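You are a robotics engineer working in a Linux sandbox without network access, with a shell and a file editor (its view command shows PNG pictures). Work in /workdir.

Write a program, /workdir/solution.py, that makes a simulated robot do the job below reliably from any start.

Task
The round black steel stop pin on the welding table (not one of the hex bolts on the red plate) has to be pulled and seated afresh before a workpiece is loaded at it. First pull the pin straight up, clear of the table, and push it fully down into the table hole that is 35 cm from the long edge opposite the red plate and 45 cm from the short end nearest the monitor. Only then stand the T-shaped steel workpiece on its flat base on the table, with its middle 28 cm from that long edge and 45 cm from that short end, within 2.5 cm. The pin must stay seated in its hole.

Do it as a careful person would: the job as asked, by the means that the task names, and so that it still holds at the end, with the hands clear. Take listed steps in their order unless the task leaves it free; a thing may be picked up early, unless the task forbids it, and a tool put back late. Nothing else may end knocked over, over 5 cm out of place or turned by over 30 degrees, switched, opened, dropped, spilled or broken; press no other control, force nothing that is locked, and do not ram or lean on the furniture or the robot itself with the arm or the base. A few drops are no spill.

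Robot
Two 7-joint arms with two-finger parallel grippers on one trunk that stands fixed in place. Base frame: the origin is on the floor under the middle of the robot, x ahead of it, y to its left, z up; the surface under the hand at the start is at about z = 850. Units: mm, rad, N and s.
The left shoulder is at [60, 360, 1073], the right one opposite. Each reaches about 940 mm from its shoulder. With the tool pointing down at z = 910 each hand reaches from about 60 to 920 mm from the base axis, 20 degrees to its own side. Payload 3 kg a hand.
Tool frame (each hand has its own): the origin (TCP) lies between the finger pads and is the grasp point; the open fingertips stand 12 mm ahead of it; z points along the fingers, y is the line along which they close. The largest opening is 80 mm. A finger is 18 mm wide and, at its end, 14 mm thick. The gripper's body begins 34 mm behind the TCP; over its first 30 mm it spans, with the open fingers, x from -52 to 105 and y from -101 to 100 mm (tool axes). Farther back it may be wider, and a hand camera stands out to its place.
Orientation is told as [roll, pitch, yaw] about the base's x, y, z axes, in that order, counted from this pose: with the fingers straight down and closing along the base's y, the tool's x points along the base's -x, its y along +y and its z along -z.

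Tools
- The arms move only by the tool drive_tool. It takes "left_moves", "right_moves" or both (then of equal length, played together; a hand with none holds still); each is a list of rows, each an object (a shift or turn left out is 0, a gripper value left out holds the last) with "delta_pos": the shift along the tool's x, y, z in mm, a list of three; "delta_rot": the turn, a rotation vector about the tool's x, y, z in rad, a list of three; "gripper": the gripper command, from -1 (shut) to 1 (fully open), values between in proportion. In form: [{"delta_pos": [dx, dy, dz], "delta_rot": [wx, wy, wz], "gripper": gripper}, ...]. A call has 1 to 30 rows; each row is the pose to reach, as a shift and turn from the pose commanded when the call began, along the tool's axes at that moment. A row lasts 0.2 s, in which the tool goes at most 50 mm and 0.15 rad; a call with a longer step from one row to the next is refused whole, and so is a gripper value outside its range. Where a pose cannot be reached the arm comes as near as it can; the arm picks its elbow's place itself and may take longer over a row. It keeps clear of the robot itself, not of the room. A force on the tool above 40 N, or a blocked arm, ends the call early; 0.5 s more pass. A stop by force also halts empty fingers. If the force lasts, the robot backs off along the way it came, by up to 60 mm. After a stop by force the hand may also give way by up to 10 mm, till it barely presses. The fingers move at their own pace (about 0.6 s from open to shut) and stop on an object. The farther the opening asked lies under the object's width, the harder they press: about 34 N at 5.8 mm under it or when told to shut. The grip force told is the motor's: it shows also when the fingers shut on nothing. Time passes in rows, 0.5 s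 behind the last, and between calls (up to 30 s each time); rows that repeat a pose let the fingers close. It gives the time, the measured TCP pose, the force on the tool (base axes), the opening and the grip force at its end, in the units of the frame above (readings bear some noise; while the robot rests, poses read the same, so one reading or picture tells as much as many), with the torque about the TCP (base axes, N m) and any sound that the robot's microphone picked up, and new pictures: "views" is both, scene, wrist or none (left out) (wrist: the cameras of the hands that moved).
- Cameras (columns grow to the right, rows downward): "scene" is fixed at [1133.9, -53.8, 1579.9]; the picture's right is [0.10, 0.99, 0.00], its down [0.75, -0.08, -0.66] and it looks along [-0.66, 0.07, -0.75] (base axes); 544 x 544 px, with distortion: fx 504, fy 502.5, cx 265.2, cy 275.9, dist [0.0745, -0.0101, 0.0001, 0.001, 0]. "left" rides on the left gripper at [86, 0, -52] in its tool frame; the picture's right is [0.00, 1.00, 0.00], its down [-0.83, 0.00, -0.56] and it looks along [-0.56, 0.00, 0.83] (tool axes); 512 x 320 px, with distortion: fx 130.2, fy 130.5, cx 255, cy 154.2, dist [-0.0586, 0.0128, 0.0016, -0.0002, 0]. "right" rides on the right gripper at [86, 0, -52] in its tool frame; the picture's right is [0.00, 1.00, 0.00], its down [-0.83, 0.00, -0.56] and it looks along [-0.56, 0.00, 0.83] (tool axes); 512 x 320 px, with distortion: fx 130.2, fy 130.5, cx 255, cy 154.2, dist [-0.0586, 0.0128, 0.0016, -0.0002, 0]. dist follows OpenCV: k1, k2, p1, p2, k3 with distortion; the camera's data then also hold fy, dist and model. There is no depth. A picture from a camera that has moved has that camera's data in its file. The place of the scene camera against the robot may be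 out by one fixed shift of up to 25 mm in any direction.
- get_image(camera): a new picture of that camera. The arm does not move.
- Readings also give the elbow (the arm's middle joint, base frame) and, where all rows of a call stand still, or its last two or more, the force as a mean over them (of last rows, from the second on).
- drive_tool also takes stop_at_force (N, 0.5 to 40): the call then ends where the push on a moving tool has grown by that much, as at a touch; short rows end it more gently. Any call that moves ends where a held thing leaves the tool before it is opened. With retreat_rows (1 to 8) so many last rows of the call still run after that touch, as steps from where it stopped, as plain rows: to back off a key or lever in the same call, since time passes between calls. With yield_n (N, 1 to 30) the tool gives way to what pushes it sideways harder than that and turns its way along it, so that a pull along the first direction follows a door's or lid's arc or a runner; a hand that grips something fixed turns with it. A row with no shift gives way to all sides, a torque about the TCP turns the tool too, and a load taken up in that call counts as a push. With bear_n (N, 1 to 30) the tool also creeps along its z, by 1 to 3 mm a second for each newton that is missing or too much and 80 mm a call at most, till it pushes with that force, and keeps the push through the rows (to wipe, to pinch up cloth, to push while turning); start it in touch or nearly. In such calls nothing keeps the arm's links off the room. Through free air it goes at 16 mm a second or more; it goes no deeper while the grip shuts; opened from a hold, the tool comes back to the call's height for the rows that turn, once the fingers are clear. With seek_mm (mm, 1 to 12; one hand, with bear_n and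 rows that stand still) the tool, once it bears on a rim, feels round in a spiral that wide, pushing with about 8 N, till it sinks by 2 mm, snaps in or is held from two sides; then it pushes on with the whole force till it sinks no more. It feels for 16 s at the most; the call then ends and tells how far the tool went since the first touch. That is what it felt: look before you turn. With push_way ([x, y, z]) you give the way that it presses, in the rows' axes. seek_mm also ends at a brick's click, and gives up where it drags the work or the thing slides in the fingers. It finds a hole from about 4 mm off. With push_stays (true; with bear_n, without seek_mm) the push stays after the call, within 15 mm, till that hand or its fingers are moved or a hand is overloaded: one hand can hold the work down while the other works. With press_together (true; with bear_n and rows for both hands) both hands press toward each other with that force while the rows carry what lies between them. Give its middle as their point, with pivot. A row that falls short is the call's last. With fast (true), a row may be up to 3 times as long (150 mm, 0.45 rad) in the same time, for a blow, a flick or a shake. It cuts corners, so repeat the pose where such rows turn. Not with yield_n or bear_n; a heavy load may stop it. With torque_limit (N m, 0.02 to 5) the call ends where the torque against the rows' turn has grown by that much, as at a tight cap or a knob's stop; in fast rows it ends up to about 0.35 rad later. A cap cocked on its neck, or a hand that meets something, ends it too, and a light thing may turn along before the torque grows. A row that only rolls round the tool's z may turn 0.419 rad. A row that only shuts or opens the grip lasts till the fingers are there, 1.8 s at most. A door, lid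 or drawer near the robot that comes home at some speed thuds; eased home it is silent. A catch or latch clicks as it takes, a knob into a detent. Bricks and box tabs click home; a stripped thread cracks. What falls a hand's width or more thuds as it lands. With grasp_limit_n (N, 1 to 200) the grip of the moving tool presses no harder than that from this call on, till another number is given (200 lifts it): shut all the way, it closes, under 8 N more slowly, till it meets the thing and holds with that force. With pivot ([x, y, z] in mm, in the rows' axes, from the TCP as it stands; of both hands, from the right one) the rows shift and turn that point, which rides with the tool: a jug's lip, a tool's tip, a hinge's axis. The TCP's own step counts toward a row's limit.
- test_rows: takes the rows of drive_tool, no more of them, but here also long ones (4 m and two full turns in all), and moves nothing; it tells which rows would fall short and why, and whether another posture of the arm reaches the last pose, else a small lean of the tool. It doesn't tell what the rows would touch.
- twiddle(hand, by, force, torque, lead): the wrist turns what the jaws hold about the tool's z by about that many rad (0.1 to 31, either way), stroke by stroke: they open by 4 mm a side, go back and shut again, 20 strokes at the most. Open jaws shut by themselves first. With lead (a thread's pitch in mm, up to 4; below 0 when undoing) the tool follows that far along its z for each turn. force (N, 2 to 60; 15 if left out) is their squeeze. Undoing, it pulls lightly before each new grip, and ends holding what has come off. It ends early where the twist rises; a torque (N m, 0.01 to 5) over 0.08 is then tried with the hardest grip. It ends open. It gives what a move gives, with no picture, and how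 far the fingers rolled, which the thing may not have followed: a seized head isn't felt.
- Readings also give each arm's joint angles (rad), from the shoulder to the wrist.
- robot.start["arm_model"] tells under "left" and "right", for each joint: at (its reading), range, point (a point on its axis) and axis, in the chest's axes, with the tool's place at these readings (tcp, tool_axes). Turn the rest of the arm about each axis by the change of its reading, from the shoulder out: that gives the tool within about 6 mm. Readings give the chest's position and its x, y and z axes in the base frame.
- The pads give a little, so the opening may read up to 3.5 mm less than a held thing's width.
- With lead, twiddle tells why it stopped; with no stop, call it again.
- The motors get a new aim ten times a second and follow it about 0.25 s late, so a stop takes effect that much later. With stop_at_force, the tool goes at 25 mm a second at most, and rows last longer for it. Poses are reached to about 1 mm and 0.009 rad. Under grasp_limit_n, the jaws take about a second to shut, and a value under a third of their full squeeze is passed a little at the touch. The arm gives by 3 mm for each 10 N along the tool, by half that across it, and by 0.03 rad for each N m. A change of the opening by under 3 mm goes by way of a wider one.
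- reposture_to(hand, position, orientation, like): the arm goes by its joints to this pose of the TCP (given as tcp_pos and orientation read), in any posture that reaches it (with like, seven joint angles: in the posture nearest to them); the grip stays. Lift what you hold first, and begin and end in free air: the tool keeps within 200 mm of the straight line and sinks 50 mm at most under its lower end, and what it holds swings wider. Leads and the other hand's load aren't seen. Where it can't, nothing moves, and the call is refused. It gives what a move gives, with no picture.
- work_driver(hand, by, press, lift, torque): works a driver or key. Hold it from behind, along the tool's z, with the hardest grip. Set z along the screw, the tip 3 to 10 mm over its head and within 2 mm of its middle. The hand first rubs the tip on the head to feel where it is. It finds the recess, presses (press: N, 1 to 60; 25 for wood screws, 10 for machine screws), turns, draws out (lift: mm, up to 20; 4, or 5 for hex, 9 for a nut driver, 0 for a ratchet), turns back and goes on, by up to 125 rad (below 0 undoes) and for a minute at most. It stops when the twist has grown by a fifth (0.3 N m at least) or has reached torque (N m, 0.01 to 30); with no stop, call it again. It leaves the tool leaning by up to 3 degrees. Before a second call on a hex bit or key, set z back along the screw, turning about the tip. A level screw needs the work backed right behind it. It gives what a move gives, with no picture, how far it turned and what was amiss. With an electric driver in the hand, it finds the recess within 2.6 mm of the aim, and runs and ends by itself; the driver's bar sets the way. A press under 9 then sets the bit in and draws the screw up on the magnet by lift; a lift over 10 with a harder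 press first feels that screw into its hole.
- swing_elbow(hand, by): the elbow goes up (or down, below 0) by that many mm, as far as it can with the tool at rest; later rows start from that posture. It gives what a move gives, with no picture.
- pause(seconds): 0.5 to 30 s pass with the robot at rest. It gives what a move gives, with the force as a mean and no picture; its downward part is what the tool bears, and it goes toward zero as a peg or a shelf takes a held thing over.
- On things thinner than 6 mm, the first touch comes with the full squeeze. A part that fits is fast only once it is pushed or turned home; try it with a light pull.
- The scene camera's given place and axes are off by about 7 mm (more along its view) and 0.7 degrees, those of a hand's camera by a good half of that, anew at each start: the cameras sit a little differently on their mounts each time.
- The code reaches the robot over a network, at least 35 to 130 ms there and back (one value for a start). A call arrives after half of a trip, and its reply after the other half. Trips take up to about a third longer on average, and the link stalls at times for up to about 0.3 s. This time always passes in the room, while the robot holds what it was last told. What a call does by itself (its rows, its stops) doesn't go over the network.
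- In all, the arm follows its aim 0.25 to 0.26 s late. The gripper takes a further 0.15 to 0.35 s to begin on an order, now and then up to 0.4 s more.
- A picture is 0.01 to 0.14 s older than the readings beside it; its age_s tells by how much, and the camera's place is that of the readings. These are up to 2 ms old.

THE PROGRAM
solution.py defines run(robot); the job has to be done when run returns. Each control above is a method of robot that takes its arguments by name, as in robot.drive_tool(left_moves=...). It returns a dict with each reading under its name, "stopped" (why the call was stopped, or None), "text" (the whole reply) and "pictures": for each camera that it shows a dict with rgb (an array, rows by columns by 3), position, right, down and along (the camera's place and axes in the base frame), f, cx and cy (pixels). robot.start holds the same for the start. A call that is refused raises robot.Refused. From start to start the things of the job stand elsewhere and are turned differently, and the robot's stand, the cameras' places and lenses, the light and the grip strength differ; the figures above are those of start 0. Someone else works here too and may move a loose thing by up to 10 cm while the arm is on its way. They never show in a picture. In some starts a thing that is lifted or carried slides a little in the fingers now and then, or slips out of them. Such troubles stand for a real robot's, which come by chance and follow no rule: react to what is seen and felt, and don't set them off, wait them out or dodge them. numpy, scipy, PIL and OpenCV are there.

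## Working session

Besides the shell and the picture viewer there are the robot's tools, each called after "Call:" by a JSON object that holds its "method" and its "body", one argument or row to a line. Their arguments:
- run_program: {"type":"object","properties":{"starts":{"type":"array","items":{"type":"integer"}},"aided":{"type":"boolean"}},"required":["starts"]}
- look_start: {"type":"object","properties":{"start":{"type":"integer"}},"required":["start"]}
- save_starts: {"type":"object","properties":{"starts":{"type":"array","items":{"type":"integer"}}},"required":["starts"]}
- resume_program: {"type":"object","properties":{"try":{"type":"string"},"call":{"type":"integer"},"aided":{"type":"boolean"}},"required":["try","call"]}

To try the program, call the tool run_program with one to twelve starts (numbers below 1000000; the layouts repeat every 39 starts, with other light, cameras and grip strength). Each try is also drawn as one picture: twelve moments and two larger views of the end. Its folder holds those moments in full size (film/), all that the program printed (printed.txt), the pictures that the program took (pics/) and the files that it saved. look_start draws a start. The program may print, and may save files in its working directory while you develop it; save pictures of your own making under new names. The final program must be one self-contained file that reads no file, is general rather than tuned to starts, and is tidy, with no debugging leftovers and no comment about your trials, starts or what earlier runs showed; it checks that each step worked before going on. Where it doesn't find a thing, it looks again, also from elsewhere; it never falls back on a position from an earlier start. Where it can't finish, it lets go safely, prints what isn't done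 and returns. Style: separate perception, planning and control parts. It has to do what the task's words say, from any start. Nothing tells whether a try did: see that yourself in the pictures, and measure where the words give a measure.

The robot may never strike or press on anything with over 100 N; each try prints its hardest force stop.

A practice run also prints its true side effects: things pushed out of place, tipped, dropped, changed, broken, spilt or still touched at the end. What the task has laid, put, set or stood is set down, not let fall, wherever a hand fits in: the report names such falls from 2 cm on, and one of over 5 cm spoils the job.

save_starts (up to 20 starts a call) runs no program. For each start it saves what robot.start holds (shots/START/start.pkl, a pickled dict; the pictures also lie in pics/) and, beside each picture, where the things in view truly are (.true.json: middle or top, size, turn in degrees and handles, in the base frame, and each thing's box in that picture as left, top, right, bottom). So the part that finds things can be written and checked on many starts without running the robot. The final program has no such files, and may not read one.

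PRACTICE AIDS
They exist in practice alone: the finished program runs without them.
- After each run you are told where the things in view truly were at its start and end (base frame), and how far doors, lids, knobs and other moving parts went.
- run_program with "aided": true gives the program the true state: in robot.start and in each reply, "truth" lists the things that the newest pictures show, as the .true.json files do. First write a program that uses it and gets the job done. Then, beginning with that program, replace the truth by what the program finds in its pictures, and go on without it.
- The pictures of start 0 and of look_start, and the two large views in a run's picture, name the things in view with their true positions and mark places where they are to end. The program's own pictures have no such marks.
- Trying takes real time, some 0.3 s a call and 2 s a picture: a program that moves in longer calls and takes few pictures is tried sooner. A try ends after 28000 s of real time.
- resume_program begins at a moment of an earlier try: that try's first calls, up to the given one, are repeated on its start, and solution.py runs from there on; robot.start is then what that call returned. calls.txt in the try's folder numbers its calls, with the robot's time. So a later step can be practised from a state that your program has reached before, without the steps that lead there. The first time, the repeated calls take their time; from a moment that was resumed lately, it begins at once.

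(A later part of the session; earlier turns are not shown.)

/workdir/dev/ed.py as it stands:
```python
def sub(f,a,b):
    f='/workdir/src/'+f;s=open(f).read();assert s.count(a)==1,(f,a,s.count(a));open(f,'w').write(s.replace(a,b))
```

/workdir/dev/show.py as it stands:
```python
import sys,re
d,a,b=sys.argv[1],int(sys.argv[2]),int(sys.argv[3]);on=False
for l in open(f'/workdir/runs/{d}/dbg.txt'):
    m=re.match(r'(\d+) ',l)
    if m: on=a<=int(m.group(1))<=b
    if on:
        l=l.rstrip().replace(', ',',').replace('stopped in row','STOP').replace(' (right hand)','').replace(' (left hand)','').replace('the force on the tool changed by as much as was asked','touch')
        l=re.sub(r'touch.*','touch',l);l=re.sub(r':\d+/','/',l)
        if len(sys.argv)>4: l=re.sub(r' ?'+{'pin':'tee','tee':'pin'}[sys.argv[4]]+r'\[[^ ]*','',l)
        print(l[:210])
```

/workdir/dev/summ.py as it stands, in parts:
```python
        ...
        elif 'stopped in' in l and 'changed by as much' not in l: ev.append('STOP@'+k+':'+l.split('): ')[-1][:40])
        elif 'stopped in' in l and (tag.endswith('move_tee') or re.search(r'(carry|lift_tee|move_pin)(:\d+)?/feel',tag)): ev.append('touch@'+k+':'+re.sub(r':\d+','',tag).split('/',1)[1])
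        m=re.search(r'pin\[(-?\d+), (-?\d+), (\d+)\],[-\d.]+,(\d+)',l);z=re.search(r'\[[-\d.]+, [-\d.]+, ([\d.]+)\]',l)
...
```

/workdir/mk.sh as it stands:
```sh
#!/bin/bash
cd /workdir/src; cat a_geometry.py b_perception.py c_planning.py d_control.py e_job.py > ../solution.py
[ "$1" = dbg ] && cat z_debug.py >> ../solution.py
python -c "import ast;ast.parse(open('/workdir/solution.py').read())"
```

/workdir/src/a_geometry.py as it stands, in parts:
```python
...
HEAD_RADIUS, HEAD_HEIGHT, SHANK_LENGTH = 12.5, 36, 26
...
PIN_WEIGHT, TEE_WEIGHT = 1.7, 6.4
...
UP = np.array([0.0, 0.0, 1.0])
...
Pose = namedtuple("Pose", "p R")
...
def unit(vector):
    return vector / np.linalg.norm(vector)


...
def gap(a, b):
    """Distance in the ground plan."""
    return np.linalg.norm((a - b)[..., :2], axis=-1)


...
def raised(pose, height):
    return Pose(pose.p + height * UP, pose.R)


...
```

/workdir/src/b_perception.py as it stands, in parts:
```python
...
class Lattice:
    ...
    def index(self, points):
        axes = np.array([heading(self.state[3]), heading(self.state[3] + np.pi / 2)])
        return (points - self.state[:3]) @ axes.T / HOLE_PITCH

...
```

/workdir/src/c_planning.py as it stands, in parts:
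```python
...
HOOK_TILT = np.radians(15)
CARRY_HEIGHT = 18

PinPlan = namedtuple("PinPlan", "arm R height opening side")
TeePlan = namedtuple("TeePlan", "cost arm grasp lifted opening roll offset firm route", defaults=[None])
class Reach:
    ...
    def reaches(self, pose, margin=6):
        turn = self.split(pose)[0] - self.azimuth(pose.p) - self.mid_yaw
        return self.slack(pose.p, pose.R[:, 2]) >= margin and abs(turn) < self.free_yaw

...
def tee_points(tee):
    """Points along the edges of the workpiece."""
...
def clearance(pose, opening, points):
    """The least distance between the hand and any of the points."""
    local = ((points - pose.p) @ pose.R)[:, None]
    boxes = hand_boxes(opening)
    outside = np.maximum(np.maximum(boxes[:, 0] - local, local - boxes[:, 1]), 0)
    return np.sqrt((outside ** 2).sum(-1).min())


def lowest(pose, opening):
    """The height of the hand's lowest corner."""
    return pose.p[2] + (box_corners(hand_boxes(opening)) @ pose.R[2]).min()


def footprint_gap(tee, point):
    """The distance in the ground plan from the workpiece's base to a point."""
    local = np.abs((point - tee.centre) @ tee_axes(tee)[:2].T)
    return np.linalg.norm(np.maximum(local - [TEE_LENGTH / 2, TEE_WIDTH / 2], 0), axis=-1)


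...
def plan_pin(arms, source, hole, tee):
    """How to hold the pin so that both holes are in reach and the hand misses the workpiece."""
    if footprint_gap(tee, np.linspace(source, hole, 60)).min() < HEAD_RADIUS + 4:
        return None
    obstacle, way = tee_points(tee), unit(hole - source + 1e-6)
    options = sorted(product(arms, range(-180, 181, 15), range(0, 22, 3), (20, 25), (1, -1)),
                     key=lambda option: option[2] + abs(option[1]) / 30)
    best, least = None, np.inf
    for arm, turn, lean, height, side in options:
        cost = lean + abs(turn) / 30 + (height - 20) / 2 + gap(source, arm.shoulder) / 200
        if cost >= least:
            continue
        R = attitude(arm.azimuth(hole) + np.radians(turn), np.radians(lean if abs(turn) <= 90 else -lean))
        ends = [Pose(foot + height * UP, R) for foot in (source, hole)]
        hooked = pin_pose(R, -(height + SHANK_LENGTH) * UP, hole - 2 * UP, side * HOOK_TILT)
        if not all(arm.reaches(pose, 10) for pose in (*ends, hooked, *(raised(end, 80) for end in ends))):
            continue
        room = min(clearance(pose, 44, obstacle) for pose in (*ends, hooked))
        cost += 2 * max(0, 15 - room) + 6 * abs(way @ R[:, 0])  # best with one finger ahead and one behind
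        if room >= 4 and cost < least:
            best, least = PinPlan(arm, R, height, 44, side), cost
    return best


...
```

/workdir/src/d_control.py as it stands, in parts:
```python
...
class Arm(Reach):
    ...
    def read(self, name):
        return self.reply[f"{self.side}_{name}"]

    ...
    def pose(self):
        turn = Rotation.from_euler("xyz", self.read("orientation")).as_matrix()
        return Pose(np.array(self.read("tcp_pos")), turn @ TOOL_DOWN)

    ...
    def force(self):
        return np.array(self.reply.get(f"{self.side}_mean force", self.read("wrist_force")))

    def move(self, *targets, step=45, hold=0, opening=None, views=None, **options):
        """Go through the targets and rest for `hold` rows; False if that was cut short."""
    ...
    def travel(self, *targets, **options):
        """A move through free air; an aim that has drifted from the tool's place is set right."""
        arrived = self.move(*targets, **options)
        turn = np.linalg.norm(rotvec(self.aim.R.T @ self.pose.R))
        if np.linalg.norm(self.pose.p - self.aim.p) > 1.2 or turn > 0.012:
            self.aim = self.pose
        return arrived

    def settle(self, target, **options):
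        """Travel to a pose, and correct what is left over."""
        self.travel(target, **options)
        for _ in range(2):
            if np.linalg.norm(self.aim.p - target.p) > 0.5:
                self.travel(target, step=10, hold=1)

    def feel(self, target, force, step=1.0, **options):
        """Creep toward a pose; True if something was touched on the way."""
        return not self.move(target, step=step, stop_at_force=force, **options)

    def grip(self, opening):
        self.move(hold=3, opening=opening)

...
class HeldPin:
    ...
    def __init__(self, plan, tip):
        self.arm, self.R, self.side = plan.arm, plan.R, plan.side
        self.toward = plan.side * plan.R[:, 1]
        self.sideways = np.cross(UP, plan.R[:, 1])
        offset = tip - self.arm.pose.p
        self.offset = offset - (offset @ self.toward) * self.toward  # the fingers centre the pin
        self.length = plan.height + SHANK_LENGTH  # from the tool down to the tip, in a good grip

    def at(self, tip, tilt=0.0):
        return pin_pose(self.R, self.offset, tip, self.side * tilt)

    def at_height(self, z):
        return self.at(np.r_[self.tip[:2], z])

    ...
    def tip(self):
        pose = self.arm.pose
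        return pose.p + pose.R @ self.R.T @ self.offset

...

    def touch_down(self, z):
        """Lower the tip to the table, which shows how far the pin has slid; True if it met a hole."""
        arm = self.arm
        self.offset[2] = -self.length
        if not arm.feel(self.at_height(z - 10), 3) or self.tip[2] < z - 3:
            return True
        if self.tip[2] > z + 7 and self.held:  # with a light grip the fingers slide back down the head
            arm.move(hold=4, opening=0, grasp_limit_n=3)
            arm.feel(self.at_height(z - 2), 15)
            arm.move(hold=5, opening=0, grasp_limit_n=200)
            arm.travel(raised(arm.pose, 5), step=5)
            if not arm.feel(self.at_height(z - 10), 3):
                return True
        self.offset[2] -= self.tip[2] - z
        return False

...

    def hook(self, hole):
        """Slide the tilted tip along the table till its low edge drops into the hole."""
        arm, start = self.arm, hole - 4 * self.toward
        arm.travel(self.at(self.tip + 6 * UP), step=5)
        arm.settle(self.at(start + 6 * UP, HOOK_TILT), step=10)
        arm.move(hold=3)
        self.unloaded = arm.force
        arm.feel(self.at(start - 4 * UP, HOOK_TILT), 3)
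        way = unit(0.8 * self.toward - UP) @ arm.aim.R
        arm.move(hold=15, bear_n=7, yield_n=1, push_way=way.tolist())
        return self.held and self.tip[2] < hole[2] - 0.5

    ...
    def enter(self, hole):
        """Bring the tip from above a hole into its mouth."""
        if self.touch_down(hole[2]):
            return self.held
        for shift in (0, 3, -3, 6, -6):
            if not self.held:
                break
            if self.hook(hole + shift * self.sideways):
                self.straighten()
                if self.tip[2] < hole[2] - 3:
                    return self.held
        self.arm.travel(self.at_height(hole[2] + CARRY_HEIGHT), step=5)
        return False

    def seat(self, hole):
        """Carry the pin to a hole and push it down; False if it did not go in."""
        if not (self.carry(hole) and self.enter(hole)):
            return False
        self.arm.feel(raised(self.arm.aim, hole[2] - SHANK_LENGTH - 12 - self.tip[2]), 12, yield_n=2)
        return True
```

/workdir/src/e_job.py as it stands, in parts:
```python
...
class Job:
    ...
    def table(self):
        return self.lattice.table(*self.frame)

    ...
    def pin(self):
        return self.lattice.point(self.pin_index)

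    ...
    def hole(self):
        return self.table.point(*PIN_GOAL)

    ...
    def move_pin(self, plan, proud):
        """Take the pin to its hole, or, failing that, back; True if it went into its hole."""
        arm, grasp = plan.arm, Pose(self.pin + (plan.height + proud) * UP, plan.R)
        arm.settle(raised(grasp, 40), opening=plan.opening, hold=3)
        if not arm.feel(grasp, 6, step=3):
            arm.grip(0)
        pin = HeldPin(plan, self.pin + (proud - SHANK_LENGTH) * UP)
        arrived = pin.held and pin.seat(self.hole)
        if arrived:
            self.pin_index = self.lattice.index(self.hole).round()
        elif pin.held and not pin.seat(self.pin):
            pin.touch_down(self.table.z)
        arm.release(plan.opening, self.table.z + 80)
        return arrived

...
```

```bash
cd /workdir && sed -i "s/l=re.sub(r'touch.\*','touch',l)/l=re.sub(r': touch.*',': touch',l)/" dev/show.py && python dev/summ.py 023; python dev/show.py 023_start157 21 29 pin | cut -c1-170;  python dev/show.py 023_start154 24 42 pin | cut -c1-170; python dev/show.py 023_start150 25 32 pin | cut -c1-170; grep -n "^3[01] " runs/023_start155/dbg.txt; cat runs/023_start155/calls.txt | sed -n 28,33p | cut -c1-400
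```

```text
150 fr 3 pin 0.47,0.42 hook 1 push 0 top 898.6,898.4 tee .96,.74,.66,.77,.65,.75,.88,.73,.90,.80,.88,.85 touch@24:carry/feel pinslide@24:17 STOP@70:the held thing left the tool; the comman touch@79:place_tee/move_tee
153 fr 3 pin 0.37,0.21 hook 1 push 0 top 898.2,897.9 tee .96,.89,.45,.87,.82,.90,.77,.85,.93 touch@21:carry/feel pinslide@21:19
154 fr 3 pin 0.49,0.42 hook 1 push 0 top 898.2,898.2 tee .89,.80,.44,.84,.88,.86,.83,.83,.83,.82 touch@23:carry/feel pinslide@23:18 pinslide@31:16 touch@32:carry/feel touch@70:place_tee/move_tee touch@83:place_tee/move_tee
155 fr 3 pin 0.39,0.42,0.15,-0.28,0.03,0.03,0.27,-0.22,-0.28,0.07,0.07,0.06,0.06,0.02 hook 0 push 0 top 899.1 tee .93,.87,.61 touch@22:carry/feel pinslide@22:18 STOP@31:the held thing left the tool; the comman pinslide@31:36
156 fr 3 pin 0.47,0.42 hook 1 push 0 top 898.3,898.2 tee .85,.95,.38,.85,.83,.95 touch@22:carry/feel pinslide@22:17
157 fr 3 pin 0.35,0.42,0.21,0.28,0.01,0.02,0.07,0.27,-0.21,-0.28,0.15,0.06,0.13,-0.07,-0.07,0.06,0.06,0.06 hook 0 push 0 top 898.1,None tee .80,.75,.60,.83,.96,.84,.55,.96,.90,.91,.52 touch@20:carry/feel pinslide@20:18 pinslide@26:4 pinslide@28:12 touch@29:carry/feel pinslide@29:24
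21 l move_pin/seat/carry 67.0 [751.4,119.7,915.1] [0.002,-0.002,0.047] F [0.0,-0.2,0.2] w 24.5 42.3 | pin[752,119,881],-179.0,1 |
22 l carry/touch_down/feel 68.2 [751.5,120.4,915.5] [0.0,-0.002,0.047] F [0.6,-1.0,0.8] w 24.5 42.1 | pin[752,120,881],-179.0,1 | STOP 3: touch
23 l seat/carry/touch_down 69.6 [751.5,120.5,915.5] [0.0,-0.002,0.047] F [0.2,-0.1,0.1] w 25.0 4.5 | pin[752,120,881],-179.0,1 |
24 l carry/touch_down/feel 74.0 [752.0,120.7,906.7] [0.0,-0.007,0.047] F [0.0,-1.1,0.2] w 25.0 4.6 | pin[752,121,881],-180.0,0 | STOP 19: touch
25 l seat/carry/touch_down 75.6 [750.8,120.0,906.7] [0.004,-0.002,0.038] F [0.5,0.0,2.3] w 24.3 40.5 | pin[751,120,881],180.0,0 |
26 l carry/touch_down/travel 76.6 [749.0,120.1,910.7] [0.007,0.003,0.033] F [-0.4,-0.3,-0.5] w 24.5 40.6 | pin[749,120,881],179.0,0 |
27 l carry/touch_down/feel 77.9 [749.0,120.1,910.7] [0.005,0.003,0.033] F [-0.3,1.5,0.1] w 24.4 39.6 | pin[749,120,881],179.0,0 | STOP 3: touch
28 l seat/carry/feel 79.7 [749.0,120.0,929.9] [0.002,-0.004,0.042] F [0.1,-0.1,-1.8] w 23.7 41.8 | pin[747,121,888],172.0,2 |
29 l seat/carry/feel 81.7 [749.0,93.6,929.4] [0.002,-0.005,0.042] F [-0.5,-0.3,0.2] w 23.9 0.1 | pin[774,133,863],148.0,87 | STOP 7: touch
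24 l move_pin/seat/carry 79.1 [747.4,189.1,914.6] [-0.004,-0.005,-0.098] F [-0.2,-0.0,0.3] w 24.4 22.3 | pin[749,189,881],-180.0,1 |
25 l carry/touch_down/feel 80.3 [747.8,189.1,914.6] [-0.002,-0.007,-0.097] F [0.2,0.9,-0.2] w 24.4 22.1 | pin[749,189,881],-180.0,1 | STOP 3: touch
26 l seat/carry/touch_down 81.8 [747.7,189.1,914.6] [-0.002,-0.007,-0.097] F [0.1,0.1,0.2] w 25.1 2.9 | pin[749,189,881],-180.0,1 |
27 l carry/touch_down/feel 86.6 [747.5,189.4,894.8] [-0.002,0.003,-0.098] F [0.0,0.7,3.2] w 24.7 3.1 | pin[749,189,881],-176.0,0 |
28 l seat/carry/touch_down 88.2 [747.5,189.4,894.6] [0.0,0.003,-0.098] F [-0.1,0.2,3.2] w 24.6 22.0 | pin[749,189,881],-176.0,0 |
29 l carry/touch_down/travel 89.2 [746.5,189.8,898.4] [0.0,0.005,-0.098] F [-0.1,-0.7,-1.7] w 24.6 20.7 | pin[748,190,885],-176.0,0 |
30 l carry/touch_down/feel 91.5 [745.9,189.5,894.4] [-0.002,0.003,-0.098] F [-0.4,-0.2,-0.9] w 24.6 21.3 | pin[747,189,881],-176.0,0 | STOP 8: touch
31 l seat/carry/feel 93.3 [746.7,189.5,912.2] [0.003,-0.003,-0.097] F [0.1,-0.0,0.2] w 24.6 21.3 | pin[747,189,883],-174.0,1 |
32 l seat/carry/feel 94.9 [746.6,174.1,913.4] [0.003,-0.003,-0.097] F [-0.1,-0.5,0.6] w 26.4 0.1 | pin[748,176,881],-175.0,2 | STOP 5: touch
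33 l move_pin/seat/carry 96.8 [746.6,174.2,913.4] [0.002,-0.005,-0.097] F [-0.1,0.0,2.2] w 24.4 22.0 | pin[748,175,881],-175.0,3 |
34 l carry/touch_down/feel 98.1 [746.7,174.3,913.4] [0.003,-0.005,-0.097] F [-0.1,-0.3,0.3] w 24.4 21.5 | pin[748,175,881],-175.0,3 | STOP 3: touch
35 l seat/carry/touch_down 99.5 [746.7,174.3,913.4] [0.003,-0.005,-0.097] F [-0.1,0.3,-0.0] w 24.9 3.1 | pin[748,175,881],-175.0,2 |
36 l carry/touch_down/feel 104.1 [747.4,173.9,895.5] [0.0,0.0,-0.098] F [-1.0,-0.7,2.5] w 24.5 2.4 | pin[748,174,881],-174.0,0 |
37 l seat/carry/touch_down 105.7 [747.4,173.9,895.3] [0.0,0.0,-0.098] F [0.1,-0.1,2.7] w 24.3 21.8 | pin[748,174,881],-174.0,0 |
38 l carry/touch_down/travel 106.7 [747.3,173.4,900.0] [0.0,0.002,-0.098] F [0.0,1.1,-2.1] w 24.3 21.4 | pin[748,173,885],-174.0,0 |
39 l carry/touch_down/feel 108.8 [748.2,172.8,895.4] [0.0,0.0,-0.098] F [-0.4,-0.5,0.4] w 24.3 21.4 | pin[749,173,881],-174.0,0 | STOP 7: touch
40 l seat/carry/feel 110.6 [749.4,173.2,913.5] [0.0,0.0,-0.098] F [-0.2,-0.1,-1.6] w 24.3 21.3 | pin[750,173,899],-174.0,0 |
41 l seat/carry/feel 114.2 [749.2,101.5,912.9] [0.0,0.0,-0.098] F [-0.8,0.4,-2.1] w 24.3 21.5 | pin[750,101,899],-174.0,0 |
42 l carry/settle/travel 115.0 [749.2,101.6,913.0] [0.0,0.0,-0.098] F [0.1,-0.2,-1.9] w 24.3 21.3 | pin[750,101,899],-174.0,0 |
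25 l move_pin/seat/carry 78.1 [799.2,221.7,915.0] [0.002,-0.047,-0.136] F [0.1,-0.5,0.2] w 24.5 31.9 | pin[799,221,881],-172.0,1 |
26 l carry/touch_down/feel 79.3 [799.4,221.7,915.0] [0.002,-0.047,-0.136] F [0.0,-1.0,0.3] w 24.5 31.9 | pin[800,221,881],-172.0,1 | STOP 3: touch
27 l seat/carry/touch_down 80.8 [799.8,222.4,915.1] [0.002,-0.047,-0.136] F [-0.4,-0.5,0.3] w 24.7 5.0 | pin[800,222,881],-172.0,1 |
28 l carry/touch_down/feel 85.3 [800.8,222.6,906.6] [0.003,-0.059,-0.136] F [0.2,-0.3,1.0] w 24.6 4.5 | pin[801,223,881],-175.0,1 | STOP 20: touch
29 l seat/carry/touch_down 87.0 [800.1,223.1,906.7] [0.003,-0.059,-0.136] F [-0.2,-0.1,0.6] w 24.4 31.1 | pin[800,223,881],-176.0,0 |
30 l carry/touch_down/travel 88.0 [799.0,223.9,909.9] [0.004,-0.058,-0.136] F [-1.0,0.5,-1.5] w 24.4 31.4 | pin[799,224,884],-176.0,0 |
31 l carry/touch_down/feel 90.3 [799.1,223.7,906.8] [-0.005,-0.056,-0.145] F [0.1,-0.4,-0.7] w 24.3 31.3 | pin[799,223,881],-176.0,1 | STOP 8: touch
32 l seat/carry/feel 92.2 [799.8,223.7,924.3] [-0.002,-0.047,-0.136] F [0.2,0.2,-1.5] w 24.3 31.3 | pin[800,223,898],-176.0,1 |
40:30 l seat:914/carry/feel 86.4 [750.0, 156.1, 919.9] [-0.002, -0.11, -0.222] F [0.2, -0.1, -1.9] w 24.2 41.5 | pin[748, 157, 899],178.0,0 tee[792, -115, 875],-180.0,0 | 
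41:31 l seat:914/carry/feel 91.5 [749.4, 52.4, 919.8] [-0.002, -0.11, -0.222] F [-0.3, -0.6, -0.2] w 0.0 28.4 | pin[800, 53, 863],-114.0,90 tee[792, -115, 875],-180.0,0 | stopped in row 23 (left hand): the held thing left the tool; the commanded pose is now the measured one
28 82.5 s drive_tool
29 84.6 s drive_tool
30 86.4 s drive_tool
31 91.5 s drive_tool
32 93.3 s drive_tool
33 94.4 s drive_tool
```

```bash
cd /workdir/dev && python - <<'E'
from ed import sub
P='c_planning.py';C='d_control.py';J='e_job.py'
sub(P,"""CARRY_HEIGHT = 18
""","""PULL_HEIGHT, SKIM_HEIGHT = 26, 8  # the pin's tip over the table, when pulled and on its way
CARRY_HEIGHT = 18                 # the workpiece over the table
""")
sub(P,"range(0, 22, 3), (20, 25), (1, -1))","range(0, 22, 3), (17, 21, 25), (1, -1))")
sub(P,"(height - 20) / 2","(height - 17) / 1.5")
sub(P,"""        room = min(clearance(pose, 44, obstacle) for pose in (*ends, hooked))
""","""        if lowest(ends[0], 44) < source[2] + 3:
            continue
        room = min(clearance(pose, 44, obstacle) for pose in (*ends, hooked))
""")
s=open('/workdir/src/'+C).read()
a=s.index('    def touch_down(');b=s.index('    def hook(')
s=s[:a]+'''    def pull(self, z):
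        """Pull the pin straight up till its tip is well clear of the table."""
        return self.held and not self.arm.feel(self.at_height(z + PULL_HEIGHT), 25, step=5)

    def touch_down(self, z):
        """Lower the tip to the table, which shows how far the pin has slid; False over a hole."""
        if not self.arm.feel(self.at_height(z - 10), 3) or self.tip[2] < z - 3:
            return False
        self.offset[2] -= self.tip[2] - z
        return True

    def regrip(self, z):
        """Stand a pin that has slid on its tip, and grip its head at full depth again."""
        if self.touch_down(z) and self.offset[2] < -self.length - 3:
            self.arm.grip(2 * HEAD_RADIUS + 5)
            self.arm.feel(raised(self.arm.pose, self.offset[2] + self.length), 4, step=2)
            self.arm.grip(0)
            self.offset[2] = z - self.arm.pose.p[2]

    def carry(self, hole):
        """Take the pin to above a hole, low over the table; False if it is lost or blocked."""
        arm, over, hindered = self.arm, hole + SKIM_HEIGHT * UP, None
        for _ in range(10):
            if not (arm.feel(self.at_height(over[2]), 4, step=3, hold=2)
                    or arm.feel(self.at(over), 0.75 * PIN_WEIGHT, step=5)):
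                arm.settle(self.at(over), step=5)
                return self.held
            arm.move(hold=6)
            if not self.held or hindered is not None and gap(hindered, self.tip) < 5:
                break
            if arm.force[2] > -PIN_WEIGHT / 2:
                self.regrip(hole[2])
            else:
                hindered = self.tip
        return False

'''+s[b:]
open('/workdir/src/'+C,'w').write(s)
sub(C,"""        if self.touch_down(hole[2]):
            return self.held
""","""        if not self.touch_down(hole[2]):
            return self.held
""")
sub(C,"self.arm.travel(self.at_height(hole[2] + CARRY_HEIGHT), step=5)","self.arm.travel(self.at_height(hole[2] + SKIM_HEIGHT), step=5)")
sub(J,"arrived = pin.held and pin.seat(self.hole)","arrived = pin.pull(self.table.z) and pin.seat(self.hole)")
E
cd .. && echo '[{"tag":"carry/feel","below":2,"nth":1,"at":[0.05,0.6],"w":[27,31],"rows":[4,7]},{"tag":"carry/feel","below":2,"nth":2,"at":[0.05,0.9],"w":[28,33],"rows":[5,8]}]' > inject.json && ./mk.sh dbg && sed -i 's/re.search(.carry|touch_down.,tag)/re.search("pull|carry|touch_down",tag)/' dev/summ.py
```

```text
(no output)
```

Call:
{"method": "run_program", "body": {
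  "starts": [154,155,157,158,159,160],
  "aided": true
}}

```text
start 154: the program ran to its end; ended at 235 s after 89 calls; force stops 0; side effects: none; picture: runs/024_start154/film.png
truly, at the start (base frame, mm): steel stop pin middle [750.0, 300.0, 855.0], turned 180.0 degrees; fifth row seventh column table hole top [750.0, 100.0, 824.0], turned 180.0 degrees; tacked steel tee middle [807.0, -223.0, 875.0], turned 180.0 degrees; welding table middle [900.0, -200.0, 425.0], turned 180.0 degrees
truly, at the end (base frame, mm): steel stop pin middle [750.0, 100.0, 855.0], turned -174.0 degrees; fifth row seventh column table hole top [750.0, 100.0, 824.0], turned 180.0 degrees; tacked steel tee middle [679.0, 99.0, 875.0], turned 180.0 degrees; welding table middle [900.0, -200.0, 425.0], turned 180.0 degrees
ok

start 155: the program ran to its end; ended at 132 s after 45 calls; force stops 0; side effects: stop pin was not pressed home; picture: runs/024_start155/film.png
truly, at the start (base frame, mm): steel stop pin middle [750.0, 200.0, 855.0], turned -180.0 degrees; fifth row seventh column table hole top [750.0, 0.0, 824.0], turned -180.0 degrees; tacked steel tee middle [792.0, -115.0, 875.0], turned -180.0 degrees; welding table middle [900.0, -300.0, 425.0], turned -180.0 degrees
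truly, at the end (base frame, mm): steel stop pin middle [785.0, 125.0, 863.0], turned 88.0 degrees; fifth row seventh column table hole top [750.0, 0.0, 824.0], turned -180.0 degrees; tacked steel tee middle [792.0, -115.0, 875.0], turned -180.0 degrees; welding table middle [900.0, -300.0, 425.0], turned -180.0 degrees; pliers handle middle [526.0, -792.0, 856.0], turned to -0.0 degrees (shut 24.0, open 0.0); welding pliers middle [542.0, -819.0, 857.0], turned -173.0 degrees
truly, parts that move: pliers handle turns from 24 (shut) to 0 (open) degrees: -0 at the start, -0 to -0 on the way, -0 at the end
Stopped: the pin was not found. Not done: seat the pin in its hole; stand the workpiece in

start 157: the program ran to its end; ended at 257 s after 90 calls; force stops 0; side effects: none; picture: runs/024_start157/film.png
truly, at the start (base frame, mm): steel stop pin middle [750.0, 200.0, 855.0], turned 180.0 degrees; fifth row seventh column table hole top [750.0, 0.0, 824.0], turned 180.0 degrees; tacked steel tee middle [841.0, -31.0, 875.0], turned 180.0 degrees; welding table middle [900.0, -300.0, 425.0], turned 180.0 degrees
truly, at the end (base frame, mm): steel stop pin middle [750.0, 0.0, 855.0], turned 176.0 degrees; fifth row seventh column table hole top [750.0, 0.0, 824.0], turned 180.0 degrees; tacked steel tee middle [680.0, -3.0, 875.0], turned -180.0 degrees; welding table middle [900.0, -300.0, 425.0], turned 180.0 degrees; pliers handle middle [525.0, -684.0, 856.0], turned to -0.0 degrees (shut 24.0, open 0.0)
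truly, parts that move: pliers handle turns from 24 (shut) to 0 (open) degrees: -0 at the start, -0 to -0 on the way, -0 at the end
ok

start 158: the program ran to its end; ended at 197 s after 76 calls; force stops 0; side effects: none; picture: runs/024_start158/film.png
truly, at the start (base frame, mm): steel stop pin middle [750.0, 300.0, 855.0], turned 180.0 degrees; fifth row seventh column table hole top [750.0, 100.0, 824.0], turned 180.0 degrees; tacked steel tee middle [771.0, -112.0, 875.0], turned 180.0 degrees; welding table middle [900.0, -200.0, 425.0], turned 180.0 degrees
truly, at the end (base frame, mm): steel stop pin middle [750.0, 100.0, 855.0], turned -178.0 degrees; fifth row seventh column table hole top [750.0, 100.0, 824.0], turned 180.0 degrees; tacked steel tee middle [680.0, 98.0, 875.0], turned -180.0 degrees; welding table middle [900.0, -200.0, 425.0], turned 180.0 degrees
ok

start 159: the program ran to its end; ended at 286 s after 108 calls; force stops 0; side effects: none; picture: runs/024_start159/film.png
truly, at the start (base frame, mm): steel stop pin middle [750.0, 300.0, 855.0], turned 180.0 degrees; fifth row seventh column table hole top [750.0, 100.0, 824.0], turned 180.0 degrees; tacked steel tee middle [919.0, 48.0, 875.0], turned 180.0 degrees; welding table middle [900.0, -200.0, 425.0], turned 180.0 degrees
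truly, at the end (base frame, mm): steel stop pin middle [750.0, 100.0, 855.0], turned -174.0 degrees; fifth row seventh column table hole top [750.0, 100.0, 824.0], turned 180.0 degrees; tacked steel tee middle [680.0, 99.0, 875.0], turned 180.0 degrees; welding table middle [900.0, -200.0, 425.0], turned 180.0 degrees; pliers handle middle [525.0, -589.0, 856.0], turned to -0.0 degrees (shut 24.0, open 0.0); welding pliers middle [541.0, -616.0, 857.0], turned -173.0 degrees
truly, parts that move: pliers handle turns from 24 (shut) to 0 (open) degrees: -0 at the start, -0 to -0 on the way, -0 at the end
ok

start 160: the program ran to its end; ended at 185 s after 72 calls; force stops 0; side effects: none; picture: runs/024_start160/film.png
truly, at the start (base frame, mm): steel stop pin middle [750.0, 250.0, 855.0], turned 180.0 degrees; fifth row seventh column table hole top [750.0, 50.0, 824.0], turned 180.0 degrees; tacked steel tee middle [707.0, -188.0, 875.0], turned 180.0 degrees; welding table middle [900.0, -250.0, 425.0], turned 180.0 degrees
truly, at the end (base frame, mm): steel stop pin middle [750.0, 50.0, 855.0], turned -178.0 degrees; fifth row seventh column table hole top [750.0, 50.0, 824.0], turned 180.0 degrees; tacked steel tee middle [680.0, 52.0, 875.0], turned -180.0 degrees; welding table middle [900.0, -250.0, 425.0], turned 180.0 degrees
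truly, parts that move: pliers handle turns from 24 (shut) to 0 (open) degrees: -0 at the start, -0 to -0 on the way, -0 at the end
ok
```

```bash
cd /workdir && python dev/summ.py 024; python dev/show.py 024_start155 18 33 pin | cut -c1-170;  python dev/show.py 024_start157 17 42 pin | cut -c1-170
```

```text
154 fr 3 pin 0.5,0.42 hook 1 push 0 top 898.4,898.2 tee .90,.78,.46,.83,.65,.90,.93,.86,.82 touch@24:carry/feel pinslide@24:6 touch@31:carry/feel pinslide@31:7 pinslide@37:9 touch@38:carry/feel
155 fr 3 pin 0.27,0.42,0.03,0.04,0.03,0.27,-0.21,-0.28,0.06,0.06,0.05,0.05,0.02 hook 0 push 0 top 899.1 tee .92,.86,.42 touch@21:carry/feel pinslide@21:8 touch@28:carry/feel pinslide@28:26
157 fr 3 pin 0.35,0.42 hook 1 push 0 top 898.2,898.3 tee .80,.76,.60,.76,.62,.59,.80,.93,.83,.92,.87 touch@20:carry/feel pinslide@20:8 touch@27:carry/feel pinslide@27:8 touch@73:place_tee/move_tee
158 fr 3 pin 0.41,0.41 hook 1 push 0 top 898.1,898.2 tee .89,.70,.51,.85,.79,.80,.87 touch@24:carry/feel pinslide@24:8 touch@31:carry/feel pinslide@31:9
159 fr 3 pin 0.32,0.42 hook 1 push 0 top 898.3,898.2 tee .89,.75,.45,.74,.77,.84,.93,.84,.89,.84,.91,.88 touch@19:carry/feel pinslide@19:7 touch@26:carry/feel pinslide@26:8 touch@33:carry/feel pinslide@33:8 touch@80:place_tee/move_tee touch@91:place_tee/move_tee
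160 fr 3 pin 0.29,0.42 hook 1 push 0 top 898.0,898.2 tee .84,.86,.46,.85,.88,.96 touch@22:carry/feel pinslide@22:8 touch@29:carry/feel pinslide@29:9
18 l reseat_pin/move_pin/grip 64.8 [750.7,199.6,876.1] [-0.005,-0.106,-0.479] F [0.1,0.2,0.1] w 24.6 42.3 | pin[750,200,855],180.0,0 |
19 l move_pin/pull/feel 67.6 [750.6,199.2,928.2] [-0.005,-0.106,-0.479] F [0.1,-0.3,-2.4] w 24.6 41.8 | pin[750,200,907],180.0,0 |
20 l seat/carry/feel 70.0 [750.5,198.6,909.3] [-0.005,-0.106,-0.479] F [-0.3,-0.0,-1.8] w 24.6 42.0 | pin[750,199,888],180.0,0 |
   # INJECT row 7 of 30 w 29.3 for 6
21 l seat/carry/feel 72.7 [750.2,154.7,910.4] [-0.005,-0.106,-0.479] F [-0.8,-0.6,-0.6] w 29.7 0.1 | pin[750,155,881],180.0,0 | STOP 11: touch
22 l move_pin/seat/carry 74.7 [750.1,155.4,910.0] [-0.005,-0.106,-0.479] F [-0.1,0.1,-0.0] w 24.5 42.0 | pin[750,155,881],180.0,0 |
23 l regrip/touch_down/feel 75.9 [750.8,155.8,910.1] [-0.005,-0.106,-0.479] F [-0.3,-0.1,0.0] w 24.5 42.1 | pin[751,156,881],-180.0,0 | STOP 3: touch
24 l carry/regrip/grip 77.7 [750.8,155.8,910.1] [-0.005,-0.106,-0.479] F [-0.1,-0.2,0.1] w 30.7 0.0 | pin[751,156,881],-180.0,0 |
25 l carry/regrip/feel 79.3 [750.7,155.6,902.1] [-0.005,-0.106,-0.479] F [0.8,0.2,-0.4] w 30.7 0.0 | pin[751,156,881],-180.0,0 |
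26 l carry/regrip/grip 80.7 [750.8,155.6,902.1] [-0.005,-0.106,-0.479] F [0.0,-0.2,0.2] w 24.8 42.2 | pin[751,156,881],-180.0,0 |
27 l seat/carry/feel 82.2 [750.5,155.0,910.7] [0.005,-0.101,-0.478] F [-0.1,0.1,-1.7] w 24.8 42.0 | pin[750,155,890],-180.0,1 |
   # INJECT row 10 of 30 w 30.9 for 7
28 l seat/carry/feel 85.4 [749.9,101.5,910.2] [0.005,-0.099,-0.478] F [0.1,-0.8,0.3] w 30.7 0.1 | pin[783,104,863],95.0,87 | STOP 13: touch
29 l move_pin/seat/carry 87.4 [750.0,101.7,910.1] [0.005,-0.099,-0.478] F [0.0,-0.1,-0.2] w 0.0 32.4 | pin[785,125,863],88.0,90 |
30 l move_pin/release/grip 89.0 [750.0,101.7,910.1] [0.005,-0.099,-0.478] F [0.1,-0.0,-0.1] w 44.6 0.0 | pin[785,125,863],88.0,90 |
31 l release/rise/travel 89.7 [750.2,102.2,930.4] [0.005,-0.099,-0.478] F [0.1,0.9,-0.3] w 44.6 0.0 | pin[785,125,863],88.0,90 |
32 l look_at/rise/travel 90.7 [750.3,103.7,979.8] [0.005,-0.099,-0.478] F [0.6,-0.2,0.2] w 44.6 0.1 | pin[785,125,863],88.0,90 |
33 l look_at/look/travel 93.3 [734.0,50.6,1071.3] [0.005,-0.007,-1.286] F [-0.4,-0.2,0.1] w 80.1 0.1 | pin[785,125,863],88.0,90 |
   # pin_evidence [0.03 0.03 0.01] [ 450.  -200.7  851.1]
17 l reseat_pin/move_pin/grip 56.1 [749.6,199.8,868.7] [0.002,0.002,0.044] F [-0.1,0.0,0.1] w 24.8 42.2 | pin[750,200,855],-180.0,0 |
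18 l move_pin/pull/feel 58.9 [749.3,199.9,920.7] [0.0,0.002,0.044] F [-0.3,0.0,-1.8] w 24.8 41.9 | pin[750,200,907],-180.0,0 |
19 l seat/carry/feel 61.3 [749.2,200.1,902.8] [0.0,0.002,0.044] F [0.0,0.1,-1.7] w 24.8 41.6 | pin[750,200,889],-180.0,0 |
   # INJECT row 11 of 30 w 29.7 for 5
20 l seat/carry/feel 64.7 [749.5,138.9,902.7] [0.0,0.0,0.035] F [-0.1,-0.2,0.3] w 29.6 0.0 | pin[751,139,881],179.0,0 | STOP 14: touch
21 l move_pin/seat/carry 66.8 [749.6,139.1,902.7] [0.0,0.0,0.035] F [0.0,-0.5,0.1] w 24.9 42.7 | pin[750,139,881],179.0,0 |
22 l regrip/touch_down/feel 68.2 [749.4,139.2,902.7] [0.002,0.002,0.037] F [-1.2,-1.0,0.5] w 24.9 41.8 | pin[750,139,881],179.0,0 | STOP 4: touch
23 l carry/regrip/grip 69.8 [750.0,140.2,902.9] [0.002,0.002,0.045] F [-0.0,-0.0,0.1] w 29.7 0.1 | pin[751,140,881],180.0,0 |
24 l carry/regrip/feel 71.4 [749.1,141.0,894.4] [0.002,0.002,0.045] F [0.5,0.1,0.4] w 29.7 0.0 | pin[751,140,881],180.0,0 |
25 l carry/regrip/grip 73.0 [749.0,140.8,895.2] [0.002,0.002,0.045] F [-0.1,-0.5,0.2] w 24.8 41.7 | pin[751,141,881],180.0,0 |
26 l seat/carry/feel 74.6 [748.5,140.7,903.3] [-0.002,-0.003,0.046] F [-0.1,0.0,-1.8] w 24.8 41.9 | pin[750,141,889],180.0,1 |
   # INJECT row 17 of 29 w 31.4 for 6
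27 l seat/carry/feel 76.4 [748.9,120.0,903.1] [-0.002,-0.005,0.046] F [-0.8,-0.5,-0.5] w 26.3 0.2 | pin[750,119,881],177.0,1 | STOP 6: touch
28 l move_pin/seat/carry 78.2 [748.9,120.4,903.0] [-0.002,-0.005,0.046] F [0.1,-0.8,0.3] w 24.5 42.6 | pin[750,120,881],177.0,1 |
29 l regrip/touch_down/feel 79.6 [748.8,120.4,903.0] [-0.002,-0.003,0.046] F [0.3,-0.5,0.4] w 24.5 42.0 | pin[750,120,881],177.0,1 | STOP 4: touch
30 l carry/regrip/grip 81.2 [748.5,120.7,903.1] [-0.002,-0.003,0.046] F [0.3,0.3,0.2] w 29.4 0.0 | pin[750,120,881],177.0,0 |
31 l carry/regrip/feel 82.8 [748.2,120.6,894.9] [-0.002,-0.003,0.046] F [-0.3,-0.3,-0.3] w 29.4 0.0 | pin[750,120,881],177.0,0 |
32 l carry/regrip/grip 84.4 [748.1,120.6,894.7] [0.0,-0.003,0.046] F [0.0,-0.1,0.3] w 24.8 42.0 | pin[750,121,881],176.0,0 |
33 l seat/carry/feel 86.2 [747.8,120.7,903.6] [-0.002,-0.003,0.046] F [-0.2,-0.1,-1.9] w 24.8 41.5 | pin[749,121,889],176.0,0 |
34 l seat/carry/feel 91.8 [748.6,0.4,903.3] [0.0,-0.003,0.046] F [-0.2,-0.7,-1.4] w 24.8 42.4 | pin[750,0,890],176.0,0 |
35 l carry/settle/travel 92.6 [748.6,0.3,903.6] [-0.002,-0.003,0.046] F [0.1,-0.2,-2.0] w 24.8 42.3 | pin[750,0,890],176.0,0 |
36 l carry/settle/travel 93.6 [749.4,-0.4,903.0] [0.003,0.004,0.037] F [-0.4,-1.2,-1.9] w 24.8 41.5 | pin[751,0,889],176.0,0 |
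37 l enter/touch_down/feel 96.4 [750.4,-0.5,894.9] [0.003,0.004,0.037] F [0.7,-1.0,0.5] w 24.8 42.8 | pin[752,0,881],176.0,0 | STOP 11: touch
38 l enter/hook/travel 97.4 [749.4,0.2,901.3] [0.0,-0.002,0.045] F [1.0,0.5,-1.3] w 24.8 41.8 | pin[751,0,887],176.0,0 |
39 l hook/settle/travel 98.8 [748.8,7.7,900.7] [-0.264,0.003,0.042] F [0.2,-0.2,-1.8] w 24.8 41.7 | pin[750,4,887],176.0,15 |
40 l hook/settle/travel 99.8 [749.0,7.7,898.8] [-0.262,0.003,0.04] F [0.4,-0.3,-1.5] w 24.8 42.2 | pin[750,4,886],176.0,15 |
41 l seat/enter/hook 101.0 [749.0,7.7,898.3] [-0.262,0.003,0.04] F [0.0,-0.0,-1.9] w 24.8 42.2 | pin[750,4,885],176.0,15 |
42 l enter/hook/feel 103.0 [748.9,7.2,894.3] [-0.262,0.003,0.04] F [0.1,1.6,-1.8] w 24.8 41.5 | pin[750,4,881],176.0,15 | STOP 7: touch
```

```bash
cd /workdir/dev && python - <<'E'
from ed import sub
P='c_planning.py';C='d_control.py';J='e_job.py'
sub(P,'"arm R height opening side"','"arm R height opening side via"')
sub(P,"""    if footprint_gap(tee, np.linspace(source, hole, 60)).min() < HEAD_RADIUS + 4:
        return None
    obstacle, way = tee_points(tee), unit(hole - source + 1e-6)
""","""    obstacle, way = tee_points(tee), unit(hole - source + 1e-6)
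    # The way bends round the holes in between, on whose rims a slipping pin would topple.
    via = max(((source + hole) / 2 + np.cross(bend * UP, way) for bend in (35, -35)),
              key=lambda point: min(footprint_gap(tee, point), 100) - gap(point, 0) / 10)
    if footprint_gap(tee, np.linspace([source, hole], via, 30)).min() < HEAD_RADIUS + 4:
        return None
""")
sub(P,"""        if not all(arm.reaches(pose, 10) for pose in (*ends, hooked, *(raised(end, 80) for end in ends))):
            continue
        if lowest(ends[0], 44) < source[2] + 3:
            continue
""","""        poses = *ends, hooked, *(Pose(foot + 100 * UP, R) for foot in (source, via, hole))
        if lowest(ends[0], 44) < source[2] + 3 or not all(arm.reaches(pose, 10) for pose in poses):
            continue
""")
sub(P,"PinPlan(arm, R, height, 44, side)","PinPlan(arm, R, height, 44, side, via)")
sub(C,"self.arm, self.R, self.side = plan.arm, plan.R, plan.side","self.arm, self.R, self.side, self.via = plan.arm, plan.R, plan.side, plan.via")
sub(C,"""        arm, over, hindered = self.arm, hole + SKIM_HEIGHT * UP, None
        for _ in range(10):
            if not (arm.feel(self.at_height(over[2]), 4, step=3, hold=2)
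                    or arm.feel(self.at(over), 0.75 * PIN_WEIGHT, step=5)):
                arm.settle(self.at(over), step=5)
                return self.held
""","""        arm, hindered = self.arm, None
        for _ in range(10):
            stops = [self.via] * bool(gap(self.tip, hole) > gap(self.via, hole) + 5) + [hole]
            poses = [self.at(stop + SKIM_HEIGHT * UP) for stop in stops]
            if (not arm.feel(self.at_height(hole[2] + SKIM_HEIGHT), 4, step=3, hold=2)
                    and arm.move(*poses, step=5, stop_at_force=0.75 * PIN_WEIGHT)):
                arm.settle(poses[-1], step=5)
                return self.held
""")
E
cd .. && grep -n "def _inject" -A12 src/z_debug.py | head -5; echo '[{"tag":"seat/carry","below":2,"nth":1,"at":[0.0,0.9],"w":[27,31],"rows":[4,7]},{"tag":"seat/carry","below":2,"nth":2,"at":[0.3,0.95],"w":[28,33],"rows":[5,8]}]' > inject.json && ./mk.sh dbg && sed -i "s/tag.endswith('move_tee')/tag.endswith(('move_tee','carry'))/" dev/summ.py
```

```text
22:def _inject(s,k,tag,kw):
23-    import re
24-    if k!='drive_tool': return
25-    rows=kw.get('left_moves') or kw.get('right_moves');t=re.sub(r':\d+','',tag)
26-    if getattr(s,'reclose',0): rows[0].setdefault('gripper',-1);s.reclose=0
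```

Call:
{"method": "run_program", "body": {
  "starts": [155,161,162,163,164,165,166,167],
  "aided": true
}}

```text
start 155: the program ran to its end; ended at 196 s after 75 calls; force stops 0; side effects: none; picture: runs/025_start155/film.png
truly, at the start (base frame, mm): steel stop pin middle [750.0, 200.0, 855.0], turned -180.0 degrees; fifth row seventh column table hole top [750.0, 0.0, 824.0], turned -180.0 degrees; tacked steel tee middle [792.0, -115.0, 875.0], turned -180.0 degrees; welding table middle [900.0, -300.0, 425.0], turned -180.0 degrees
truly, at the end (base frame, mm): steel stop pin middle [750.0, 0.0, 855.0], turned 179.0 degrees; fifth row seventh column table hole top [750.0, 0.0, 824.0], turned -180.0 degrees; tacked steel tee middle [680.0, -1.0, 875.0], turned -180.0 degrees; welding table middle [900.0, -300.0, 425.0], turned -180.0 degrees
ok

start 161: the program ran to its end; ended at 270 s after 90 calls; force stops 0; side effects: none; picture: runs/025_start161/film.png
truly, at the start (base frame, mm): steel stop pin middle [200.0, -800.0, 855.0], turned 90.0 degrees; fifth row seventh column table hole top [0.0, -800.0, 824.0], turned 90.0 degrees; tacked steel tee middle [7.0, -1061.0, 875.0], turned 90.0 degrees; welding table middle [-300.0, -950.0, 425.0], turned 90.0 degrees
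truly, at the end (base frame, mm): steel stop pin middle [0.0, -800.0, 855.0], turned 93.0 degrees; fifth row seventh column table hole top [0.0, -800.0, 824.0], turned 90.0 degrees; tacked steel tee middle [-3.0, -732.0, 875.0], turned 90.0 degrees; welding table middle [-300.0, -950.0, 425.0], turned 90.0 degrees
ok

start 162: the program ran to its end; ended at 200 s after 72 calls; force stops 0; side effects: none; picture: runs/025_start162/film.png
truly, at the start (base frame, mm): steel stop pin middle [750.0, 200.0, 855.0], turned -180.0 degrees; fifth row seventh column table hole top [750.0, 0.0, 824.0], turned -180.0 degrees; tacked steel tee middle [668.0, -315.0, 875.0], turned 180.0 degrees; welding table middle [900.0, -300.0, 425.0], turned -180.0 degrees
truly, at the end (base frame, mm): steel stop pin middle [750.0, 0.0, 855.0], turned 179.0 degrees; fifth row seventh column table hole top [750.0, 0.0, 824.0], turned -180.0 degrees; tacked steel tee middle [679.0, -1.0, 875.0], turned -180.0 degrees; welding table middle [900.0, -300.0, 425.0], turned -180.0 degrees
ok

start 163: the program ran to its end; ended at 247 s after 89 calls; force stops 0; side effects: none; picture: runs/025_start163/film.png
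truly, at the start (base frame, mm): steel stop pin middle [750.0, 250.0, 855.0], turned 180.0 degrees; fifth row seventh column table hole top [750.0, 50.0, 824.0], turned 180.0 degrees; tacked steel tee middle [724.0, -45.0, 875.0], turned 180.0 degrees; welding table middle [900.0, -250.0, 425.0], turned 180.0 degrees
truly, at the end (base frame, mm): steel stop pin middle [750.0, 50.0, 855.0], turned 176.0 degrees; fifth row seventh column table hole top [750.0, 50.0, 824.0], turned 180.0 degrees; tacked steel tee middle [681.0, 48.0, 875.0], turned 180.0 degrees; welding table middle [900.0, -250.0, 425.0], turned 180.0 degrees
ok

start 164: the program ran to its end; ended at 249 s after 87 calls; force stops 0; side effects: none; picture: runs/025_start164/film.png
truly, at the start (base frame, mm): steel stop pin middle [750.0, 250.0, 855.0], turned 180.0 degrees; fifth row seventh column table hole top [750.0, 50.0, 824.0], turned 180.0 degrees; tacked steel tee middle [880.0, -108.0, 875.0], turned 180.0 degrees; welding table middle [900.0, -250.0, 425.0], turned 180.0 degrees
truly, at the end (base frame, mm): steel stop pin middle [750.0, 50.0, 855.0], turned -174.0 degrees; fifth row seventh column table hole top [750.0, 50.0, 824.0], turned 180.0 degrees; tacked steel tee middle [680.0, 50.0, 875.0], turned -180.0 degrees; welding table middle [900.0, -250.0, 425.0], turned 180.0 degrees
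truly, parts that move: pliers handle turns from 24 (shut) to 0 (open) degrees: -0 at the start, -0 to -0 on the way, -0 at the end
ok

start 165: the program ran to its end; ended at 210 s after 73 calls; force stops 0; side effects: none; picture: runs/025_start165/film.png
truly, at the start (base frame, mm): steel stop pin middle [750.0, 300.0, 855.0], turned 180.0 degrees; fifth row seventh column table hole top [750.0, 100.0, 824.0], turned 180.0 degrees; tacked steel tee middle [898.0, -32.0, 875.0], turned 180.0 degrees; welding table middle [900.0, -200.0, 425.0], turned 180.0 degrees
truly, at the end (base frame, mm): steel stop pin middle [750.0, 100.0, 855.0], turned -178.0 degrees; fifth row seventh column table hole top [750.0, 100.0, 824.0], turned 180.0 degrees; tacked steel tee middle [681.0, 99.0, 875.0], turned -180.0 degrees; welding table middle [900.0, -200.0, 425.0], turned 180.0 degrees
ok

start 166: the program ran to its end; ended at 262 s after 96 calls; force stops 0; side effects: none; picture: runs/025_start166/film.png
truly, at the start (base frame, mm): steel stop pin middle [750.0, 250.0, 855.0], turned 180.0 degrees; fifth row seventh column table hole top [750.0, 50.0, 824.0], turned 180.0 degrees; tacked steel tee middle [877.0, -49.0, 875.0], turned 180.0 degrees; welding table middle [900.0, -250.0, 425.0], turned 180.0 degrees
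truly, at the end (base frame, mm): steel stop pin middle [750.0, 50.0, 855.0], turned -178.0 degrees; fifth row seventh column table hole top [750.0, 50.0, 824.0], turned 180.0 degrees; tacked steel tee middle [679.0, 51.0, 875.0], turned 180.0 degrees; welding table middle [900.0, -250.0, 425.0], turned 180.0 degrees
ok

start 167: the program ran to its end; ended at 273 s after 104 calls; force stops 0; side effects: none; picture: runs/025_start167/film.png
truly, at the start (base frame, mm): steel stop pin middle [750.0, 250.0, 855.0], turned 180.0 degrees; fifth row seventh column table hole top [750.0, 50.0, 824.0], turned 180.0 degrees; tacked steel tee middle [732.0, -120.0, 875.0], turned 180.0 degrees; welding table middle [900.0, -250.0, 425.0], turned 180.0 degrees
truly, at the end (base frame, mm): steel stop pin middle [750.0, 50.0, 855.0], turned -178.0 degrees; fifth row seventh column table hole top [750.0, 50.0, 824.0], turned 180.0 degrees; tacked steel tee middle [680.0, 50.0, 875.0], turned -180.0 degrees; welding table middle [900.0, -250.0, 425.0], turned 180.0 degrees; pliers handle middle [525.0, -668.0, 856.0], turned to -0.0 degrees (shut 24.0, open 0.0)
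truly, parts that move: pliers handle turns from 24 (shut) to 0 (open) degrees: -0 at the start, -0 to -0 on the way, -0 at the end
ok
```

```bash
cd /workdir && python dev/summ.py 025 | sed 's/touch@//g; s/:move_pin\/seat\/carry//g; s/:seat\/carry//g; s/:place_tee\/move_tee/T/g'; grep -c INJECT runs/025*/dbg.txt | tr '\n' ' '
```

```text
155 fr 3 pin 0.34,0.21 hook 1 push 0 top 899.0,899.3 tee .93,.87,.60,.87,.77,.91 22 pinslide@22:7 29 pinslide@29:8
161 fr 8 pin 0.45,0.34 hook 1 push 0 top 898.3,898.1 tee .89,.92,.50,.78,.52,.57,.92,.90,.76,.89,.77 24 pinslide@24:10 31 pinslide@31:7
162 fr 3 pin 0.54,0.21 hook 1 push 0 top 898.1,898.2 tee .82,.82,.39,.84,.87,.93 22 pinslide@22:7 29 pinslide@29:8
163 fr 3 pin 0.34,0.42 hook 1 push 0 top 898.2,898.2 tee .68,.85,.49,.73,.82,.86,.55,.85,.85,.95 38 pinslide@38:9 45 pinslide@45:8
164 fr 3 pin 0.33,0.21 hook 1 push 0 top 898.2,898.1 tee .97,.72,.43,.73,.75,.78,.81,.78,.93 23 pinslide@23:8 30 pinslide@30:8
165 fr 3 pin 0.49,0.42 hook 1 push 0 top 898.2,898.2 tee .77,.76,.42,.76,.82,.81,.85 19 pinslide@19:6 26 pinslide@26:8
166 fr 3 pin 0.39,0.42 hook 1 push 0 top 898.3,898.0 tee .95,.78,.46,.80,.91,.87,.81,.91,.90,.89 21 pinslide@21:8 28 pinslide@28:8 65T 78T
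167 fr 3 pin 0.48,0.21 hook 1 push 0 top 898.2,898.4 tee .88,.79,.45,.83,.79,.84,.79,.91,.86,.80 23 pinslide@23:9 30 pinslide@30:8 37 pinslide@37:8 75T 86T
runs/025_start155/dbg.txt:2 runs/025_start161/dbg.txt:2 runs/025_start162/dbg.txt:2 runs/025_start163/dbg.txt:2 runs/025_start164/dbg.txt:2 runs/025_start165/dbg.txt:2 runs/025_start166/dbg.txt:2 runs/025_start167/dbg.txt:2 
```

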